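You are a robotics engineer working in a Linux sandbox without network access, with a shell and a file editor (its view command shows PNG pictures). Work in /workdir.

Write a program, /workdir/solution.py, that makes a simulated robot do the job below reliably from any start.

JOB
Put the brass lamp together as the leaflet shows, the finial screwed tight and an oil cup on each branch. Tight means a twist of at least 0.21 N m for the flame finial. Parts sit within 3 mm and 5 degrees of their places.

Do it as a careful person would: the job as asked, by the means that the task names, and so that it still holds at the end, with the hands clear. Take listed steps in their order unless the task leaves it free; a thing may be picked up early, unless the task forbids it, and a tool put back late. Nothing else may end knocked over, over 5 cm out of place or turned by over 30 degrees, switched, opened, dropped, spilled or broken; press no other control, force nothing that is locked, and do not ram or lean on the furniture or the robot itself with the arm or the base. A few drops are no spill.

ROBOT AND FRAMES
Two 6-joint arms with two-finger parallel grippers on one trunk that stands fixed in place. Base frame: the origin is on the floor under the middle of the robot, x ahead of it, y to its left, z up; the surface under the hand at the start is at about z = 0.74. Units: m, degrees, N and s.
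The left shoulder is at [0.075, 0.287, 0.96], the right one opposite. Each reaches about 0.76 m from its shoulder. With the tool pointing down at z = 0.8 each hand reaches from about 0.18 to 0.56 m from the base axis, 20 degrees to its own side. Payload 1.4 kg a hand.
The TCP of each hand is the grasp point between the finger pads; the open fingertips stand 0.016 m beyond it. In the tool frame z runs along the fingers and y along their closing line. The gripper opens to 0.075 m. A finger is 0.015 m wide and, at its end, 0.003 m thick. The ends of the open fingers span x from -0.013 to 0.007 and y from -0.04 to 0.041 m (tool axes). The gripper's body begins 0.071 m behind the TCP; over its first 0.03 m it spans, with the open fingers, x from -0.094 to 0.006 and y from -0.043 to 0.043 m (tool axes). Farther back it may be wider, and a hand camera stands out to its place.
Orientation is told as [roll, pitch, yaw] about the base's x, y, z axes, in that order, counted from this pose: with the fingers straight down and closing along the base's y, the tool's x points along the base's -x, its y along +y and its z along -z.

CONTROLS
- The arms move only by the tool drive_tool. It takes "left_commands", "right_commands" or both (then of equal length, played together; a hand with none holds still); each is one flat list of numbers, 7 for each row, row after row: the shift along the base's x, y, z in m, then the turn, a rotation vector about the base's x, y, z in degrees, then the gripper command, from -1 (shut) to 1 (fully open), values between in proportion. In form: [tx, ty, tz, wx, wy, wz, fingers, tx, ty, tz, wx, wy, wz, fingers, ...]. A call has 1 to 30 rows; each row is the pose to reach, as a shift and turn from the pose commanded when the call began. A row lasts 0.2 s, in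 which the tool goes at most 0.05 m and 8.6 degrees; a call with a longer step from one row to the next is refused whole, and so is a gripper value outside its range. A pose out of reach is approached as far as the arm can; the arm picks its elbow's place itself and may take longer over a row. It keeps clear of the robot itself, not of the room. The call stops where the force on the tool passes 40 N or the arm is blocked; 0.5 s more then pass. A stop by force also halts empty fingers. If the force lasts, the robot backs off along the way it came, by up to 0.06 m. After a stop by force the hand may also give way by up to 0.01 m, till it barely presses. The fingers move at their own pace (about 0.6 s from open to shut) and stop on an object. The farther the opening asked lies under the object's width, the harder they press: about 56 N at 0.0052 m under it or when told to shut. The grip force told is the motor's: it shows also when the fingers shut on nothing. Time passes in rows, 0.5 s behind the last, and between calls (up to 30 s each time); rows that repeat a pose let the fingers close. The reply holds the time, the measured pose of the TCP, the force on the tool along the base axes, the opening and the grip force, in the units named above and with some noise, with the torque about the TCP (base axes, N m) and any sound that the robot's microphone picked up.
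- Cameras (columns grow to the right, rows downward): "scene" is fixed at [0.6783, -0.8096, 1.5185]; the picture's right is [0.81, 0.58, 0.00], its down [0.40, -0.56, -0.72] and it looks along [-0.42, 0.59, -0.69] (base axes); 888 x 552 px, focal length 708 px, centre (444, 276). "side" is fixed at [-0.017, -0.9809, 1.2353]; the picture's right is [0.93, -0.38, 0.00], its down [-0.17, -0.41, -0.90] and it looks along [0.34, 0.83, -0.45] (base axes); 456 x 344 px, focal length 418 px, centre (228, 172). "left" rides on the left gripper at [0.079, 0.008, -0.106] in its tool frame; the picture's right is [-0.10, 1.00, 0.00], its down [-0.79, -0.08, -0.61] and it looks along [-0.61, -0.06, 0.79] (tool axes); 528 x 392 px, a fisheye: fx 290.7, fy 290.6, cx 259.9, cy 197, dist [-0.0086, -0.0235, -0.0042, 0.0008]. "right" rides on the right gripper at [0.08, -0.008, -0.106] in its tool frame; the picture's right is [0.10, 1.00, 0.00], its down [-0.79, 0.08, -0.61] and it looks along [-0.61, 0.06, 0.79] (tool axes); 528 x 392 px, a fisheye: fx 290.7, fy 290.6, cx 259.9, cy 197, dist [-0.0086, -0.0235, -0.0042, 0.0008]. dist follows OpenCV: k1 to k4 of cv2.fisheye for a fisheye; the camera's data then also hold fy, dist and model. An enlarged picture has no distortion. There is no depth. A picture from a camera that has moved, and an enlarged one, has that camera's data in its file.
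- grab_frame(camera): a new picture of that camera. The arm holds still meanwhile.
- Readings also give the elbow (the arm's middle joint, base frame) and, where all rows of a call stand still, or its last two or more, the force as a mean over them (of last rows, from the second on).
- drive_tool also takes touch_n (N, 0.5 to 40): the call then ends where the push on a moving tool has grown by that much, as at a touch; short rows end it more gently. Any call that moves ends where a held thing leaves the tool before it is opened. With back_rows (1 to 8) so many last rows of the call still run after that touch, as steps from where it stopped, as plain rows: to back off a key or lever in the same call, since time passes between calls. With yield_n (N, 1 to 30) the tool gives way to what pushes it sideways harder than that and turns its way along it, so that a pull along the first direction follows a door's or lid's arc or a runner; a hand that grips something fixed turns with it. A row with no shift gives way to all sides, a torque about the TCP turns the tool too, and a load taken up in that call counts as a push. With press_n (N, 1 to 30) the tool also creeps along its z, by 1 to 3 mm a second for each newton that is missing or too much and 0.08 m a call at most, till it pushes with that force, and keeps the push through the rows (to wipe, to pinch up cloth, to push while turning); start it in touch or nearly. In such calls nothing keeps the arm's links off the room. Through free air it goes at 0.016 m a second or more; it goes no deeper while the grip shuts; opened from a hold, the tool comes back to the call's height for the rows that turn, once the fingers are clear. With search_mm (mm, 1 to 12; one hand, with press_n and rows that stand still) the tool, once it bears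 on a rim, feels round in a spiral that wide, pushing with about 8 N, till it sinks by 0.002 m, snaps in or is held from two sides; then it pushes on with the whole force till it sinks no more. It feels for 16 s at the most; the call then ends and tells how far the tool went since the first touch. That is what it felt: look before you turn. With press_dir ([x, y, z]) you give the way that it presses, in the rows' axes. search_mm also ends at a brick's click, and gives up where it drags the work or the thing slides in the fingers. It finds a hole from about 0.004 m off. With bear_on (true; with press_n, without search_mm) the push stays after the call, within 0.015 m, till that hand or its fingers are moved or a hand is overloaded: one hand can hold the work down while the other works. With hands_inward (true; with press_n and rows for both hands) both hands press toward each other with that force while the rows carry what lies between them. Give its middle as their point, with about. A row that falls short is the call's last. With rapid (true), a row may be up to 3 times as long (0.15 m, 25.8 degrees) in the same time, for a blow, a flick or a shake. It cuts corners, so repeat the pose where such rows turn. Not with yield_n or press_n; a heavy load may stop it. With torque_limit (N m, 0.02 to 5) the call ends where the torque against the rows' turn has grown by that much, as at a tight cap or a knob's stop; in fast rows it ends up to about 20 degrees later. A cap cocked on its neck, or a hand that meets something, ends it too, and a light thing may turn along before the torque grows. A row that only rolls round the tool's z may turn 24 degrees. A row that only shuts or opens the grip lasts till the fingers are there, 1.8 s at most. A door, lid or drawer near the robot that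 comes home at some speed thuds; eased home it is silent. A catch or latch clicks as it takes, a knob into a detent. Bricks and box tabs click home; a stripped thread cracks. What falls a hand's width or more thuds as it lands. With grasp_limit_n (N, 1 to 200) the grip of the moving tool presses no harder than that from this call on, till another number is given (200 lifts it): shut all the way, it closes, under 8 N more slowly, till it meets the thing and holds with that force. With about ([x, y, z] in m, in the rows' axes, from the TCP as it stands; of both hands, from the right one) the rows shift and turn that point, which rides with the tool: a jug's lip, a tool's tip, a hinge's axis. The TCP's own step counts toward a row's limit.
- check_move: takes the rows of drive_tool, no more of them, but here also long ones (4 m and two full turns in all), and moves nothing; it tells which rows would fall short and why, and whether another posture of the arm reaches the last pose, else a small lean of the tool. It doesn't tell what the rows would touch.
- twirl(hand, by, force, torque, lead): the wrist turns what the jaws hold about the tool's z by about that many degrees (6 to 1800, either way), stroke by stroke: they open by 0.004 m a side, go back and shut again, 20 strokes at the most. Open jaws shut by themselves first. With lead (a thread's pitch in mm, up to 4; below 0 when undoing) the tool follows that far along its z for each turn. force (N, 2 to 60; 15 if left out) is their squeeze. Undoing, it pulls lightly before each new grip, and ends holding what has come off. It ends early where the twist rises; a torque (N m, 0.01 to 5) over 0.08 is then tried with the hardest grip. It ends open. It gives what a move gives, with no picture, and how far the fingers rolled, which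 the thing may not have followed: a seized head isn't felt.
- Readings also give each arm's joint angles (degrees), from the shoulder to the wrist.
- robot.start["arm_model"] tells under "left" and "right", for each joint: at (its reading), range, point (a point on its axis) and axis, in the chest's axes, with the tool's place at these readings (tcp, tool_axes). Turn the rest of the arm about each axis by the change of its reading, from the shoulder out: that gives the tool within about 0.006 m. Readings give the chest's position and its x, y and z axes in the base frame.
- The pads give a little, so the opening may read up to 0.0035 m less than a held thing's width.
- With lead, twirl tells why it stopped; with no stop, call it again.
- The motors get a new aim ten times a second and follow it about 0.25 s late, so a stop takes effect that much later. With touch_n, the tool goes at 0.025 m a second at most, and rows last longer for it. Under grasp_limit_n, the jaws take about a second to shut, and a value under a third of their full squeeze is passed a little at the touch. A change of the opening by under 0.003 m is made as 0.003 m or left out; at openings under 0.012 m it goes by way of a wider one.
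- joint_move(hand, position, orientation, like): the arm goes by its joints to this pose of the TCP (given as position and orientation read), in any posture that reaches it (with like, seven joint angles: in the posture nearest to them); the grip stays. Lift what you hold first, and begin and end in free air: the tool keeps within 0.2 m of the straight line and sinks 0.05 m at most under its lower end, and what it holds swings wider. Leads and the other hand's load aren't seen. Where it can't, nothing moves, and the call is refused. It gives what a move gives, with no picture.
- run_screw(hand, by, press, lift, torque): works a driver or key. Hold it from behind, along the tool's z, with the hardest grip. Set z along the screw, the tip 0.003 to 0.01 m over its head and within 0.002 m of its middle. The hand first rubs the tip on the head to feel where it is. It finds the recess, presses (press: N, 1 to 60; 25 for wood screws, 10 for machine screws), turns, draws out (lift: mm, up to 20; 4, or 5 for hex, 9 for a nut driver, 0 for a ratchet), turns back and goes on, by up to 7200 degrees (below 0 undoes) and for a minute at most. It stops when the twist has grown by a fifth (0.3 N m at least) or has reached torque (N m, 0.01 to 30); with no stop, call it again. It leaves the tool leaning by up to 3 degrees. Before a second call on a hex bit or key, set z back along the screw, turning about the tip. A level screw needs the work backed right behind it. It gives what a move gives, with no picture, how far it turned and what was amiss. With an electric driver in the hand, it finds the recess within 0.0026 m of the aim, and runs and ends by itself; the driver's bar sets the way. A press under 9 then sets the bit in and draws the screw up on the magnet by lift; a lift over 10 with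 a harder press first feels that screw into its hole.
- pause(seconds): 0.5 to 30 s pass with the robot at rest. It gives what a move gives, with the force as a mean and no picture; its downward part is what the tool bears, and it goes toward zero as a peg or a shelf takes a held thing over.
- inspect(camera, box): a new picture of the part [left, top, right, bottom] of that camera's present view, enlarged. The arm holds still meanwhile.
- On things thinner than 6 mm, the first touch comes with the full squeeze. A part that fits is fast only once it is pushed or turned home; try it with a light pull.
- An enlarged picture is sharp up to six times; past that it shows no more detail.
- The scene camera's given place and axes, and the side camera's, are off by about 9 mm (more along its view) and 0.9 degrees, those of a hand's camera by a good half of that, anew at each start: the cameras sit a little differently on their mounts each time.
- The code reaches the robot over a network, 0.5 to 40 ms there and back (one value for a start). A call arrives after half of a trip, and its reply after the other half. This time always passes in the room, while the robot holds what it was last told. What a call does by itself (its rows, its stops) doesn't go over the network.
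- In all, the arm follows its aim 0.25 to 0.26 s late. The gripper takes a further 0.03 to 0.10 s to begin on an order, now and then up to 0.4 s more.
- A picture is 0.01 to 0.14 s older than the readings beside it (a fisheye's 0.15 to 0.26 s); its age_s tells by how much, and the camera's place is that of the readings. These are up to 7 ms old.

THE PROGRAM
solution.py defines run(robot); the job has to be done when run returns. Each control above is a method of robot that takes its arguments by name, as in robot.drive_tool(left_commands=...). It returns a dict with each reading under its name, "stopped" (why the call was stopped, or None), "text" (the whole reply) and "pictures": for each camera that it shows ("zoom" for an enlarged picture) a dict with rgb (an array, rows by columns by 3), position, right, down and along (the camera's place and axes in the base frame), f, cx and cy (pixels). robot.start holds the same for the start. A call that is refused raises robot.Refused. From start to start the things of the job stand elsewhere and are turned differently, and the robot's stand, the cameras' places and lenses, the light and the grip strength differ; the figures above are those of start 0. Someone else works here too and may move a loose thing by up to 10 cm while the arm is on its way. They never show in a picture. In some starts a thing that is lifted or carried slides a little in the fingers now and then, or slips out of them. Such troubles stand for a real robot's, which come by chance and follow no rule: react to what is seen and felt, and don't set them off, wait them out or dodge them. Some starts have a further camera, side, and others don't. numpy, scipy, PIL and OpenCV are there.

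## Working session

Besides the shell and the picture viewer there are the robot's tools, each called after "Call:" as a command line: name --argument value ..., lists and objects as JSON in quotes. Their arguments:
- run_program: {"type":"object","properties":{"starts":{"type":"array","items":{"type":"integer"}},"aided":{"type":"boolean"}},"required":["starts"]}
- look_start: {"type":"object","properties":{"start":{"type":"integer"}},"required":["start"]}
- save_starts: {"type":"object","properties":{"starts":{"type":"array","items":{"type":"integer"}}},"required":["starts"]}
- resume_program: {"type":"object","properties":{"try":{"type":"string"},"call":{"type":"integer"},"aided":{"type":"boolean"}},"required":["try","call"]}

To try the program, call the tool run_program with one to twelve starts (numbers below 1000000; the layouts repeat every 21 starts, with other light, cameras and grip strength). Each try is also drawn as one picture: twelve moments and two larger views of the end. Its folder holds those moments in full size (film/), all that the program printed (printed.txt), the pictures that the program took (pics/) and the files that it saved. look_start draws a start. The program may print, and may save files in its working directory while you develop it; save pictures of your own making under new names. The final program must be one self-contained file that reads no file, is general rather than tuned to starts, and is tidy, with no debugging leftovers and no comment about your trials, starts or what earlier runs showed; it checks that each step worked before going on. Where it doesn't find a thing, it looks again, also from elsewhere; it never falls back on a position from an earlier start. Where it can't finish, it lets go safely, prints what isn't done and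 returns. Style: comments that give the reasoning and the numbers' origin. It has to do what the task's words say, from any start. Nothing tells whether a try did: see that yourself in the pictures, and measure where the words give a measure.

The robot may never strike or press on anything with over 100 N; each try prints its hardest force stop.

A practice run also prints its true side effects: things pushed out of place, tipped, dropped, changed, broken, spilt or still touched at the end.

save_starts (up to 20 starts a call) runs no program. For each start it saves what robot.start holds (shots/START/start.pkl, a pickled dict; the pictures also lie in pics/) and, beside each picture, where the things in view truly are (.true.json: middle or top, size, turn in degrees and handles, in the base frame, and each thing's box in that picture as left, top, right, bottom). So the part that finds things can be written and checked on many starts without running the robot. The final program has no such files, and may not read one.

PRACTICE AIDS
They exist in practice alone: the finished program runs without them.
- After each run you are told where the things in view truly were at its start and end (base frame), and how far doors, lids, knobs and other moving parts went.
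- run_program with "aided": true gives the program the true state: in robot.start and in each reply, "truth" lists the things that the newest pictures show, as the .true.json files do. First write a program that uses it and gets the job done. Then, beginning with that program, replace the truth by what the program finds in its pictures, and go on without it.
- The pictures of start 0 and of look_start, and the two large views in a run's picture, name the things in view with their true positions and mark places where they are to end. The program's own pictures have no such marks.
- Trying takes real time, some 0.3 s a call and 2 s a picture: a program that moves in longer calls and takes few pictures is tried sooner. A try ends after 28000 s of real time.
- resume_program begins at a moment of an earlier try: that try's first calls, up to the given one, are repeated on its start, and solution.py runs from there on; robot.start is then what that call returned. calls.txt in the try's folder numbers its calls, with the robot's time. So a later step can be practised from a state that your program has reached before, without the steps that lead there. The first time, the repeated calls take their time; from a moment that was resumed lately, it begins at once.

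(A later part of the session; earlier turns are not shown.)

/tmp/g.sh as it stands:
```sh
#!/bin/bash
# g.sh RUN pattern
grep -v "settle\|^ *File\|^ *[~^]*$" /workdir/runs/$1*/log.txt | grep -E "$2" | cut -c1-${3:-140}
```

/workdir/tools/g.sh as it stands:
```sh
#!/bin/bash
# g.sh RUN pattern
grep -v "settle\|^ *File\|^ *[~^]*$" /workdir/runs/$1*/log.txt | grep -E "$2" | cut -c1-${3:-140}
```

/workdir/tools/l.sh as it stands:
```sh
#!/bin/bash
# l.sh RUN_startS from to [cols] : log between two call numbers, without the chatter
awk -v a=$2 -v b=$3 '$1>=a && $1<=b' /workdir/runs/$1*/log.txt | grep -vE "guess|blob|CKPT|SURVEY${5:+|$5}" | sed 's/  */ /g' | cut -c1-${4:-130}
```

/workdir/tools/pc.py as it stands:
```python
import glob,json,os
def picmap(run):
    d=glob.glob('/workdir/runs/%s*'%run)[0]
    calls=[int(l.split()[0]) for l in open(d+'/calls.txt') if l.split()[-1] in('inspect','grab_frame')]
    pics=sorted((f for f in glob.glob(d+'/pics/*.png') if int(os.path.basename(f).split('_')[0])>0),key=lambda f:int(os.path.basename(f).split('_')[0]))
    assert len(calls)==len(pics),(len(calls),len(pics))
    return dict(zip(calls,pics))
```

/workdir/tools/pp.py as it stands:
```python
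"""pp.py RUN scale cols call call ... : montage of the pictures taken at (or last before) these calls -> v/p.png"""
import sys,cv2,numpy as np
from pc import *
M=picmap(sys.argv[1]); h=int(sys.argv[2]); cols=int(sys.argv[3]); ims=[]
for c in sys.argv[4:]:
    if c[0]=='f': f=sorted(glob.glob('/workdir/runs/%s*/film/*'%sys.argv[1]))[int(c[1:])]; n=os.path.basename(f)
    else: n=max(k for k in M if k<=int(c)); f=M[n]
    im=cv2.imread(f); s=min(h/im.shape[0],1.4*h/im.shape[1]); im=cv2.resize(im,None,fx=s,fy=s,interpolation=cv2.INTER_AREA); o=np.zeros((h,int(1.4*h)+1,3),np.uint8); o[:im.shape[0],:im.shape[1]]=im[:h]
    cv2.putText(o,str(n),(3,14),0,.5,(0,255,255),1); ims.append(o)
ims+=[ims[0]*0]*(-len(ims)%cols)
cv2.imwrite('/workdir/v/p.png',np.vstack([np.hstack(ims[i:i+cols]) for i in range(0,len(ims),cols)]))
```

```bash
cd /workdir; tools/l.sh 031_start104 986 1112 150 "settle|guess|blob|REJ|fit#.*(tip|bead) " | cut -c1-140 | head -120
```

```text
 986 fit#358 scene finial! q 0.98 sur 2 share 1.00 [-1.3 -1.6 -0.2] 
 986 FOUND finial scene at [ 42.9 -17. 75.3] 15
 986 PLAN finial 2.1 ('right', np.int64(3203), np.int64(11)) 0
 990 fit#359 right finial q 0.67 sur 4 share 1.00 [ 1.2 -2.5 0.8] 
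 994 blocked [ 2.6 0.1 2.2 -2. -8.1 1.2] [-1.2 -0.6 -0.1]
 995 fit#362 right finial q 0.78 sur 4 share 1.00 [ 0.4 -0.1 0.3] 
1001 before close [-1.6 0.2 -0.9 -1. 4.8 -0.6]
1002 closed 23.8 26.0
1005 fit#363 right finial q 0.76 sur 4 share 0.61 [ 0.7 -0.5 1.7] 
1005 in hand 23.8 [-0.4 0.4 -3.2 -1.8 1. 3.4]
1009 face left -72 5 0.27
1012 fit#365 right finial q 0.85 sur 0 share 0.61 [-0.2 0.1 -0.2] 
1013 fit#368 left finial q 0.97 sur 2 share 0.41 [-0.7 -0.4 -0.1] 
1013 off [ 2.4 -3.2 32.9 -0. 0. 2.4] sd [ 7.5 11.5 4.8 7.6 7.3 11.3]
1017 blocked [ 0.2 -0.8 3.5 3.7 -4.2 -3.9] [ 0.2 -0.6 -1.8]
1018 fit#371 right finial q 0.87 sur 0 share 0.50 [0. 0. 0.1] 
1019 fit#373 left finial q 0.95 sur 1 share 0.54 [ 0.3 -0.3 -0.1] 
1019 off [ 0.1 0. 10.3 0. 0.4 0.8] sd [5. 6.8 4.3 6.5 6.1 9. ]
1021 sink 4.5 0.0 [ 1. -0.5 9.4 0.5 -0.7 -0.4] [-4. -1.6 2.1]
1023 sink 4.5 2.0 [ 0.7 -0.2 9.5 0.7 -1.1 -0.8] [-2.4 -0.4 0. ]
1025 sink 4.5 3.5 [ 0.8 -0.2 9.5 0.7 -1.3 -0.7] [-2.7 -1.9 1.1]
1027 sink 4.5 3.5 [ 1.1 -0.5 9.5 0.8 -1.3 -0.6] [-3.2 -1.9 0.7]
1029 sink 16.5 0.0 [ 0.2 0.5 10.2 0.3 -0. 0.1] [-0.2 0.6 -3.6]
1030 fit#375 right finial q 0.88 sur 0 share 0.50 [0.1 0. 0.1] 
1031 fit#377 left finial q 0.94 sur 1 share 0.51 [ 0. -0.8 -0.4] 
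1031 off [ 0.2 -0.1 10.4 0.1 0.4 1.4] sd [ 5.7 7.2 5.2 8.9 8.1 11.9]
1035 blocked [-0.2 0.3 3.2 -1.2 -6.9 2.1] [-0.6 -1.4 -2.3]
1036 fit#379 right finial q 0.90 sur 0 share 0.50 [0.1 0.1 0.1] 
1037 fit#381 left finial q 0.90 sur 0 share 0.52 [ 0.3 -0.3 -0. ] 
1037 off [ 0.2 -0.1 10.4 0.2 0.5 0.1] sd [5.4 7. 5.5 8.1 7.3 9.9]
1039 sink 4.5 0.0 [ 1.4 -1.2 9.6 0.7 -0.9 -0.6] [-5.5 -1.9 4.5]
1041 sink 4.5 2.0 [ 0.9 -0.7 9.9 0.8 -1.1 -0.7] [-3. -1.9 1.9]
1043 sink 4.5 3.5 [ 0.6 -0.2 9.8 0.8 -1.2 -0.7] [-3.2 -1.8 0.2]
1045 sink 4.5 3.5 [ 0.6 -0.2 10. 0.9 -1.3 -0.7] [-1.6 -0.2 0.1]
1047 sink 16.5 0.0 [ 0.5 -0.1 10.4 0.4 -0.3 -0.6] [ 0.4 0.1 -2.7]
1048 fit#383 right finial q 0.87 sur 0 share 0.49 [0.1 0.1 0.1] 
1049 fit#385 left finial q 0.86 sur 0 share 0.50 [ 0.2 -0.5 -0.2] 
1049 off [ 0.4 -0.1 10.6 0.5 0.3 -0.4] sd [ 6.6 7.4 6.5 9.9 9. 12.4]
1055 blocked [ 0. -0.6 3. -7.5 -4.8 0.7] [-0.5 -0.5 -1.4]
1056 fit#387 right finial q 0.87 sur 0 share 0.49 [ 0.1 -0. 0.1] 
1057 fit#389 left finial q 0.90 sur 1 share 0.52 [-0.1 -0.2 -0.2] 
1057 off [ 0. -0.2 10.4 0.5 0.4 0.7] sd [ 5.6 7.1 6.5 8.9 8. 10.7]
1059 sink 4.5 0.0 [ 0.4 -0.8 10. 1. -0.8 -0.7] [-2.9 -1.2 2.5]
1061 sink 4.5 2.0 [ 0.8 -1.2 10. 1. -0.8 -1. ] [-2.2 -0.3 0.8]
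1063 sink 4.5 3.5 [ 0.7 -1. 10. 1.1 -1. -0.6] [-2. -1.4 0.6]
1065 sink 4.5 3.5 [ 0.7 -0.8 10. 1. -1. -0.8] [-3.2 -2.2 0.3]
1067 sink 16.5 0.0 [-0.1 0.7 10.3 0.6 0. -0.3] [-0.1 0.1 -3.2]
1068 fit#391 right finial q 0.86 sur 0 share 0.48 [ 0.2 -0. 0.1] 
1069 fit#393 left finial q 0.86 sur 1 share 0.51 [ 0.3 -0.8 -0.3] 
1069 off [ 0.4 -0.1 10.6 0.5 0.3 -0.8] sd [ 6.8 7.5 7.4 10.5 9.5 13.2]
1073 blocked [-0.4 0.3 3. -8.8 -3.4 5.8] [ 1.1 -0.4 -1.9]
1074 fit#395 right finial q 0.89 sur 0 share 0.48 [0. 0. 0.1] 
1075 fit#397 left finial q 0.87 sur 0 share 0.54 [ 0.2 -0.3 -0. ] 
1075 off [ 0.5 -0.1 10.6 0.5 0.2 -0.4] sd [ 5.8 7.2 7.3 9.5 8.5 11.2]
1077 sink 4.5 0.0 [ 1.2 -0.8 10.2 1. -0.8 -0.6] [-3.3 -1.9 2.7]
1079 sink 4.5 2.0 [ 0.9 -0.4 10.5 1. -0.8 -0.9] [-1.5 -2.1 1.1]
1081 sink 4.5 3.5 [ 1. -0.5 10.4 1.2 -1.2 -1. ] [-1.6 -1.1 -0.2]
1083 sink 4.5 3.5 [ 1.6 -1.4 10.2 1.2 -1.2 -1.1] [-1.4 0. -0.2]
1085 sink 16.5 0.0 [ 0.8 -0.2 10.5 0.7 -0.1 -0.7] [ 0.4 -0.2 -3.2]
1086 fit#399 right finial q 0.86 sur 0 share 0.48 [-0. 0.1 0.1] 
1087 fit#401 left finial q 0.86 sur 0 share 0.51 [ 0.1 -0.7 -0.3] 
1087 off [ 0.5 -0. 10.7 0.7 0.2 -0.6] sd [ 6.6 7.7 8.1 11. 9.8 13.3]
1089 TROUBLE the finial does not go on
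1093 put down finial [ 39. -47.1 75.5] 134.37 [ 0.2 1. -0.2]
1097 trouble passed over: the right arm was stopped: stopped in row 25 (right hand): the held thing left the tool; the commanded pose is now
1110 LAMP MOVED
```

```bash
cd /workdir; tools/g.sh 031_start104 "seated|PLAN|TROUBLE|spanner|stroke " 130 | awk '$1>830' | head -20;  tools/l.sh 031_start104 1012 1020 150 "settle|guess|blob" | cut -c1-140; cd tools; python3 pp.py 031_start104 330 3 1012 1013 1018 1019 1086 1087
```

```text
 843 seated branch [1 1 1] [ 0.3  0.4 -0. ] 3.06
 845 PLAN bowl 0.37 ('left', np.int64(400), np.int64(0)) 0
 908 seated bowl [1 1 1] [-0.2 -0.5  1.6] 0.19
 909 PLAN bead 1.26 ('left', np.int64(1373), np.int64(23)) 0
 961 seated bead [1 1 1] [-0.  -0.5  2.4] 0.15
 962 PLAN finial 1.45 ('right', np.int64(116), np.int64(10)) 0
 970 TROUBLE the finial is not where it was
 986 PLAN finial 2.1 ('right', np.int64(3203), np.int64(11)) 0
1089 TROUBLE the finial does not go on
1475 TROUBLE not found: finial
1836 TROUBLE not found: finial
2221 TROUBLE not found: finial
2599 TROUBLE not found: finial
1012 fit#364 right bead q 0.98 sur 5 share 0.67 [-0.9 3.6 -3.3] 
1012 fit#365 right finial q 0.85 sur 0 share 0.61 [-0.2 0.1 -0.2] 
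1012 fit#366 right tip q 0.88 sur 0 share 0.24 [0.1 0. 0.2] 
1013 fit#367 left bead q 0.96 sur 0 share 0.59 [ 0.3 0.9 -1.8] 
1013 fit#368 left finial q 0.97 sur 2 share 0.41 [-0.7 -0.4 -0.1] 
1013 fit#369 left tip q 0.88 sur 0 share 0.28 [0.1 0.1 0. ] 
1013 off [ 2.4 -3.2 32.9 -0. 0. 2.4] sd [ 7.5 11.5 4.8 7.6 7.3 11.3]
1017 blocked [ 0.2 -0.8 3.5 3.7 -4.2 -3.9] [ 0.2 -0.6 -1.8]
1018 fit#370 right bead q 1.00 sur 1 share 0.47 [-0.2 0.9 -0.3] 
1018 fit#371 right finial q 0.87 sur 0 share 0.50 [0. 0. 0.1] 
1019 fit#372 left bead q 0.95 sur 1 share 0.89 [ 0.1 -0.1 0.5] 
1019 fit#373 left finial q 0.95 sur 1 share 0.54 [ 0.3 -0.3 -0.1] 
1019 off [ 0.1 0. 10.3 0. 0.4 0.8] sd [5. 6.8 4.3 6.5 6.1 9. ]
```

View /workdir/v/p.png

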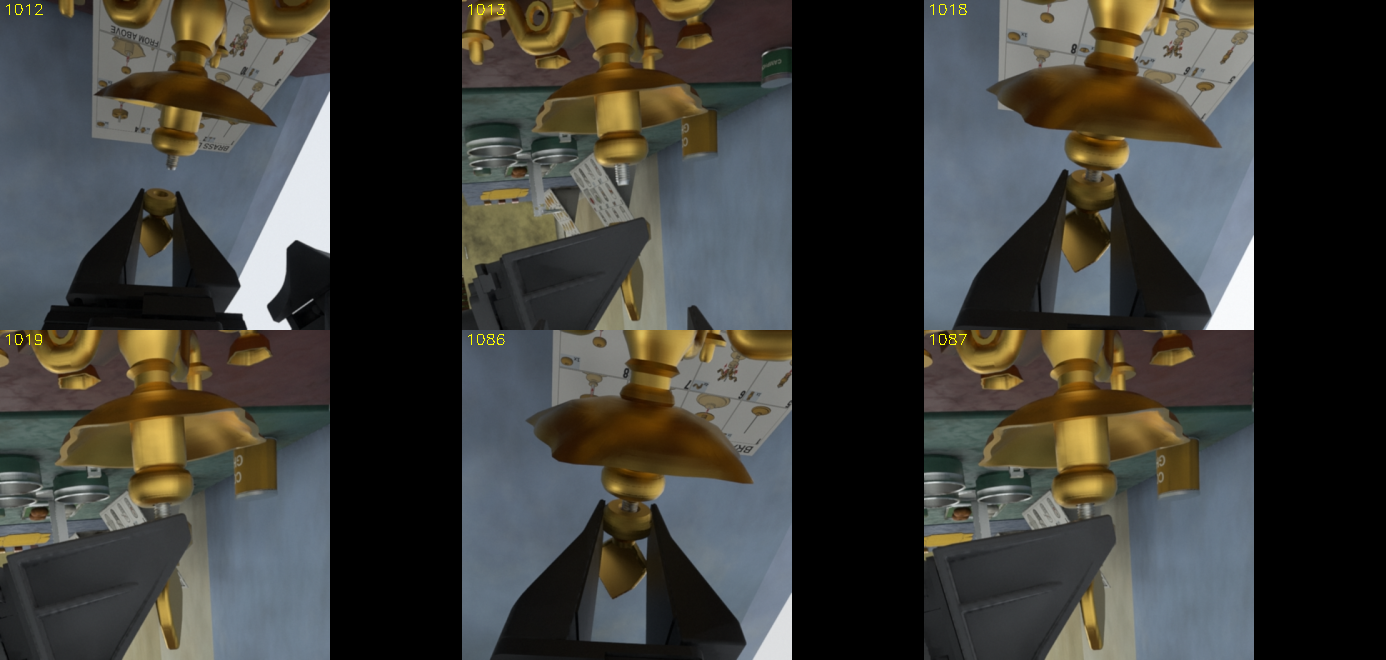

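```bash
cd /workdir; cat src/belief.py; for r in runs/02[4-8]_start* runs/031_start*; do awk -v r=${r#runs/} '/ closed /{c=$1} / (PLAN|RELAY) /{k=$3} /in hand/{h=$1} / face /{f=$1} /left the tool/{print r,k,"closed",c,"inhand",h,"face",f,"slip",$1, $10,$11}' $r/log.txt 2>/dev/null; done
```

```text
from models import *


# --- What is known of every pose, and how well ---------------------------------------------------------------

def doubt(shift, degrees, axes=np.eye(3)):
    """Covariance of a pose from its doubts (m, degrees) along the given axes."""
    C = np.zeros((6, 6))
    C[:3, :3] = axes * np.square(shift) @ axes.T
    C[3:, 3:] = axes * np.square(np.radians(degrees)) @ axes.T
    return C


def lever(r):
    """How the small motion (shift, turn) of one point shows at another, r away on the same body."""
    J = np.eye(6)
    J[:3, 3:] = [[0, r[2], -r[1]], [-r[2], 0, r[0]], [r[1], -r[0], 0]]
    return J


def difference(T, base):
    return np.concatenate([T[:3, 3] - base[:3, 3], rotvec(T[:3, :3] @ base[:3, :3].T)])


def nudged(T, x):
    return pose(rot(x[3:]) @ T[..., :3, :3], T[..., :3, 3] + x[:3])


class Belief:
    """One Kalman filter over the cameras, the arms' errors and the parts.

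    A picture only tells where a thing is against its camera. The filter shares each such reading out, so
    that a look at a known part also corrects the arm that carries the camera."""

    def __init__(self):
        self.members, self.cov = [], np.zeros((0, 0))

    def enrol(self, member, size):
        self.members.append(member)
        self.cov = np.pad(self.cov, (0, size))
        return slice(len(self.cov) - size, len(self.cov))

    def against(self, frame, other, at):
        """How the frame moves against the other (or the room) at a point, for each unknown."""
        return frame.motion(at) - (other.motion(at) if other else 0)

    def spread(self, frame, other, at):
        H = self.against(frame, other, at)
        return H @ self.cov @ H.T

    def learn(self, frame, other, T, A, b):
        """Take in a reading: near the pose T, the frame's log likelihood has slope b and curvature A."""
        seen = inv(other.T) @ T
        moved = np.zeros(len(self.cov))
        for _ in range(3):
            H = self.against(frame, other, frame.T[:3, 3])
            gain = self.cov @ H.T @ np.linalg.inv(np.eye(6) + A @ H @ self.cov @ H.T)
            step = gain @ (b + A @ (difference(other.T @ seen, frame.T) + H @ moved)) - moved
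            moved += step
            for member in self.members:
                member.nudge(step[member.index])
        self.cov = self.cov - gain @ A @ H @ self.cov
        self.cov = (self.cov + self.cov.T) / 2


class Frame:
    """A pose that rides on a parent frame, or stands in the room."""

    def __init__(self, belief, T, cov, parent=None):
        self.belief, self.index = belief, belief.enrol(self, 6)
        self.put(T, cov, parent)

    @property
    def T(self):
        return self.parent.T @ self.local if self.parent else self.local

    def axes(self):
        return np.kron(np.eye(2), self.parent.T[:3, :3] if self.parent else np.eye(3))

    def put(self, T, cov, parent=None):
        """Forget the past: the frame is at T with that doubt, both in base axes."""
        self.parent, self.local = parent, inv(parent.T) @ T if parent else T.copy()
        self.belief.cov[self.index] = self.belief.cov[:, self.index] = 0
        self.loosen(cov)

    def loosen(self, cov):
        self.belief.cov[self.index, self.index] += self.axes().T @ cov @ self.axes()

    def nudge(self, x):
        self.local = nudged(self.local, x)

    def motion(self, at):
        J = self.parent.motion(at) if self.parent else np.zeros((6, len(self.belief.cov)))
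        J[:, self.index] = lever(at - self.T[:3, 3]) @ self.axes()
        return J
027_start67 ring closed 481 inhand 287 face 289 slip 483 row 6
027_start68 ring closed 237 inhand 178 face 180 slip 239 row 7
027_start70 stout closed 243 inhand 163 face 165 slip 245 row 9
027_start70 ring closed 654 inhand 657 face 291 slip 659 row 4
027_start72 branch closed 80 inhand 83 face  slip 85 row 5
028_start73 bowl closed 744 inhand 687 face 689 slip 746 row 6
028_start77 finial closed 768 inhand 771 face 773 slip 1191 row 3
028_start77 finial closed 768 inhand 771 face 773 slip 1228 row 3
028_start77 finial closed 768 inhand 771 face 773 slip 1317 row 3
031_start102 slim closed 575 inhand 578 face 524 slip 580 row 6
031_start102 bowl closed 1170 inhand 1173 face 1120 slip 1175 row 4
031_start104 stout closed 213 inhand 216 face 141 slip 218 row 4
031_start104 branch closed 460 inhand 400 face 402 slip 462 row 6
031_start104 finial closed 1002 inhand 1005 face 1009 slip 1097 stopped in
031_start85 slim closed 379 inhand 287 face 289 slip 381 row 8
031_start87 dish closed 75 inhand  face  slip 77 row 6
031_start89 ring closed 237 inhand 167 face 169 slip 239 row 6
031_start89 branch closed 691 inhand 694 face 610 slip 696 row 7
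031_start90 bead closed 772 inhand 721 face 723 slip 774 row 8
031_start91 finial closed 786 inhand 789 face 793 slip 1255 row 3
031_start93 dish closed 76 inhand  face  slip 78 row 7
031_start93 branch closed 575 inhand 529 face 532 slip 577 row 3
```

```bash
cd /workdir; tools/l.sh 031_start93 559 650 150 "settle|guess|blob|scene (foot|dish|bowl)" | cut -c1-140 | head -60;  tools/l.sh 031_start93 758 790 150 "guess|blob|scene (foot|dish|bowl)" | cut -c1-170 | head -30
```

```text
 559 PLAN branch 3.52 ('right', np.int64(1024), np.int64(0)) 0
 559 RELAY branch 3.52 0.98 4.93 ('right', np.float64(1.6085339840150221))
 567 fit#225 right branch q 0.79 sur 16 share 1.00 [-7.2 -8.1 -2.5] 
 567 fit#226 right branch+ q 0.78 sur 12 share 1.00 [-7.2 -8.1 -2.4] 
 567 fit#227 right branch+ q 0.79 sur 5 share 1.00 [-7.4 -8.5 -3. ] 
 570 fit#228 right branch q 0.86 sur 3 share 1.00 [-1.9 -0.8 -0. ] 
 574 before close [ 0.8 -0.2 -0. -2.6 -3.3 -2. ]
 575 closed 16.6 20.0
 577 TROUBLE the right arm was stopped: stopped in row 3 (right hand): the held thing left the tool; the commanded pose is now the measured 
 589 fit#231 scene ring q 0.97 sur 4 share 0.65 [-0. 1. -1.2] 
 589 fit#232 scene branch q 0.98 sur 0 share 0.84 [-0.1 -0.2 -0.1] 
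 589 fit#233 scene branch q 0.86 sur 0 share 0.45 [ 0.1 0. -0.1] 
 594 fit#237 scene branch q 0.98 sur 0 share 0.84 [ 0. -0. -0.2] 
 596 fit#238 scene branch! q 0.90 sur 0 share 1.00 [-0.5 -0.3 -0.2] 
 596 FOUND branch scene at [ 33.8 -57.8 74.6] 9
 596 PLAN branch 4.67 ('right', np.int64(1024), np.int64(1)) 0
 596 RELAY branch 4.67 0.96 5.15 ('right', np.float64(1.6130251680389687))
 600 fit#239 right branch q 0.87 sur 4 share 1.00 [-3.4 -4.9 -0.4] 
 603 fit#240 right branch q 0.94 sur 3 share 0.95 [-2. -0.5 -0.1] 
 607 before close [ 0.6 0.9 -0.4 -0.2 -0.3 4.4]
 608 closed 0.0 11.5
 613 TROUBLE the fingers missed the branch
 622 fit#243 scene ring q 0.98 sur 0 share 0.63 [ 0.1 -0.1 -0.2] 
 622 fit#244 scene branch q 0.93 sur 0 share 0.84 [-0.1 -0.2 -0. ] 
 622 fit#245 scene branch q 0.85 sur 0 share 0.42 [0. 0. 0.1] 
 627 fit#249 scene branch q 0.98 sur 0 share 0.84 [ 0. -0.1 -0.1] 
 629 fit#250 scene branch! q 0.97 sur 1 share 1.00 [-0.6 -2. 0.5] 
 629 FOUND branch scene at [ 33.8 -57.9 74.6] 13
 629 PLAN branch 4.76 ('right', np.int64(1024), np.int64(1)) 0
 629 RELAY branch 4.76 0.96 5.31 ('right', np.float64(1.6146156966736813))
 633 fit#251 right branch q 0.70 sur 0 share 1.00 [ 0.5 -1.9 0. ] 
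 633 fit#252 right branch+ q 0.71 sur 0 share 1.00 [ 0.5 -1.9 0. ] 
 633 fit#253 right branch+ q 0.71 sur 0 share 1.00 [ 0.5 -1.9 0.1] REJECTED
 637 blocked [-2.6 3.2 -2.5 5.5 6.1 -1.5] [-0.5 -0.4 0.3]
 638 fit#254 right branch q 0.78 sur 0 share 1.00 [-0.4 -0.1 -0.1] 
 642 blocked [-2.6 1.9 0.2 6.7 7. -2.6] [ 1.1 -0.8 -0.1]
 642 before close [ 2.6 -1.9 -0.2 -6.7 -7. 2.6]
 643 closed 0.0 29.5
 648 TROUBLE the fingers missed the branch
 758 fit#302 scene branch! q 0.85 sur 0 share 1.00 [-0.3 0.5 -0.2] 
 758 FOUND branch scene at [ 37. -61.2 74.7] 44
 758 PLAN branch 5.82 ('right', np.int64(1777), np.int64(0)) 80
 758 RELAY branch 5.0 0.96 5.76 ('right', np.float64(1.631457116678675))
 762 fit#303 right branch q 0.62 sur 1 share 1.00 [-0.2 -2. 1.2] 
 762 fit#304 right branch+ q 0.60 sur 1 share 1.00 [-0.2 -2. 1.2] REJECTED
 762 fit#305 right branch+ q 0.60 sur 0 share 1.00 [-0.2 -2. 1.1] REJECTED
 764 settle [-1.5 0.5 -5.5 -5.2 5.4 -4.5] [-3. -0.3 -7. 9.4 -4.9 -0.9]
 765 settle [-0.4 1.5 -0.4 2.4 0.6 -4.4] [-3. -0.3 -7. 8.9 -4.4 -2.8]
 766 fit#306 right branch q 0.63 sur 0 share 1.00 [ 0. 0.4 -0.5] 
 766 fit#307 right branch+ q 0.62 sur 0 share 1.00 [ 0. 0.4 -0.4] REJECTED
 766 fit#308 right branch+ q 0.65 sur 0 share 1.00 [ 0.1 0.3 -0.5] REJECTED
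 768 settle [ 0.9 -0.6 1.4 -3.5 -7.1 -3.2] [-3. 0.8 -7. 10. -4.4 -2.8]
 770 settle [-0.6 0.2 1. -0.1 -1.1 -2.4] [-3. 2. -7. 10.3 -4.4 -3.3]
 771 settle [-1.5 0.8 0.2 2.2 1.3 -2.1] [-3. 3.1 -7. 10.3 -4.4 -3.3]
 771 before close [ 1.5 -0.8 -0.2 -2.2 -1.3 2.1]
 772 TROUBLE the right arm was stopped: stopped in row 2 (right hand): the force on the tool passed its limit at 40 N (the readings are from after the
 783 fit#311 scene ring q 0.98 sur 0 share 0.63 [ 0.1 -0. -0. ] 
 783 fit#312 scene branch q 0.93 sur 0 share 0.84 [-0. -0.1 -0. ] 
 783 fit#313 scene branch q 0.90 sur 0 share 0.43 [-0. -0. -0.] 
 784 PLAN branch 5.87 ('right', np.int64(1777), np.int64(0)) 80
 784 RELAY branch 5.05 0.97 5.96 ('right', np.float64(1.6248115417864921))
 788 fit#314 right branch q 0.44 sur 9 share 0.96 [ 0. -9.1 6.4] REJECTED
 788 fit#315 right branch+ q 0.42 sur 10 share 1.00 [ 4.1 -10.8 5.8] REJECTED
 788 fit#316 right branch+ q 0.38 sur 9 share 1.00 [ 2.7 -12.7 9. ] REJECTED
 788 TROUBLE the branch is not where it was
```

```bash
cd /workdir; wc -l src/*.py; cat solution.py
```

```text
   264 src/arm.py
    46 src/arm0.py
    95 src/belief.py
   212 src/bench.py
    45 src/dev.py
    14 src/dims.py
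   191 src/edges.py
    64 src/exp.py
   289 src/finding.py
   251 src/fit.py
    88 src/grips.py
   282 src/job.py
   146 src/kin.py
    15 src/main.py
    80 src/models.py
   437 src/moves.py
   120 src/plan.py
   193 src/shapes.py
   137 src/space.py
   220 src/turns.py
    51 src/view.py
  3240 total
import os; os.environ['OMP_NUM_THREADS']=os.environ['OPENBLAS_NUM_THREADS']='1'
import sys; sys.path.insert(0,'/workdir/src')
from exp import *
cv2.setNumThreads(1)
@guarded
def run(robot):
    DEV.cap=2600
    try: main.run(Counted(robot))
    finally: b=DEV.bench; log('LEFT',[s[0] for s in steps_left(b)]); audit(b)
```

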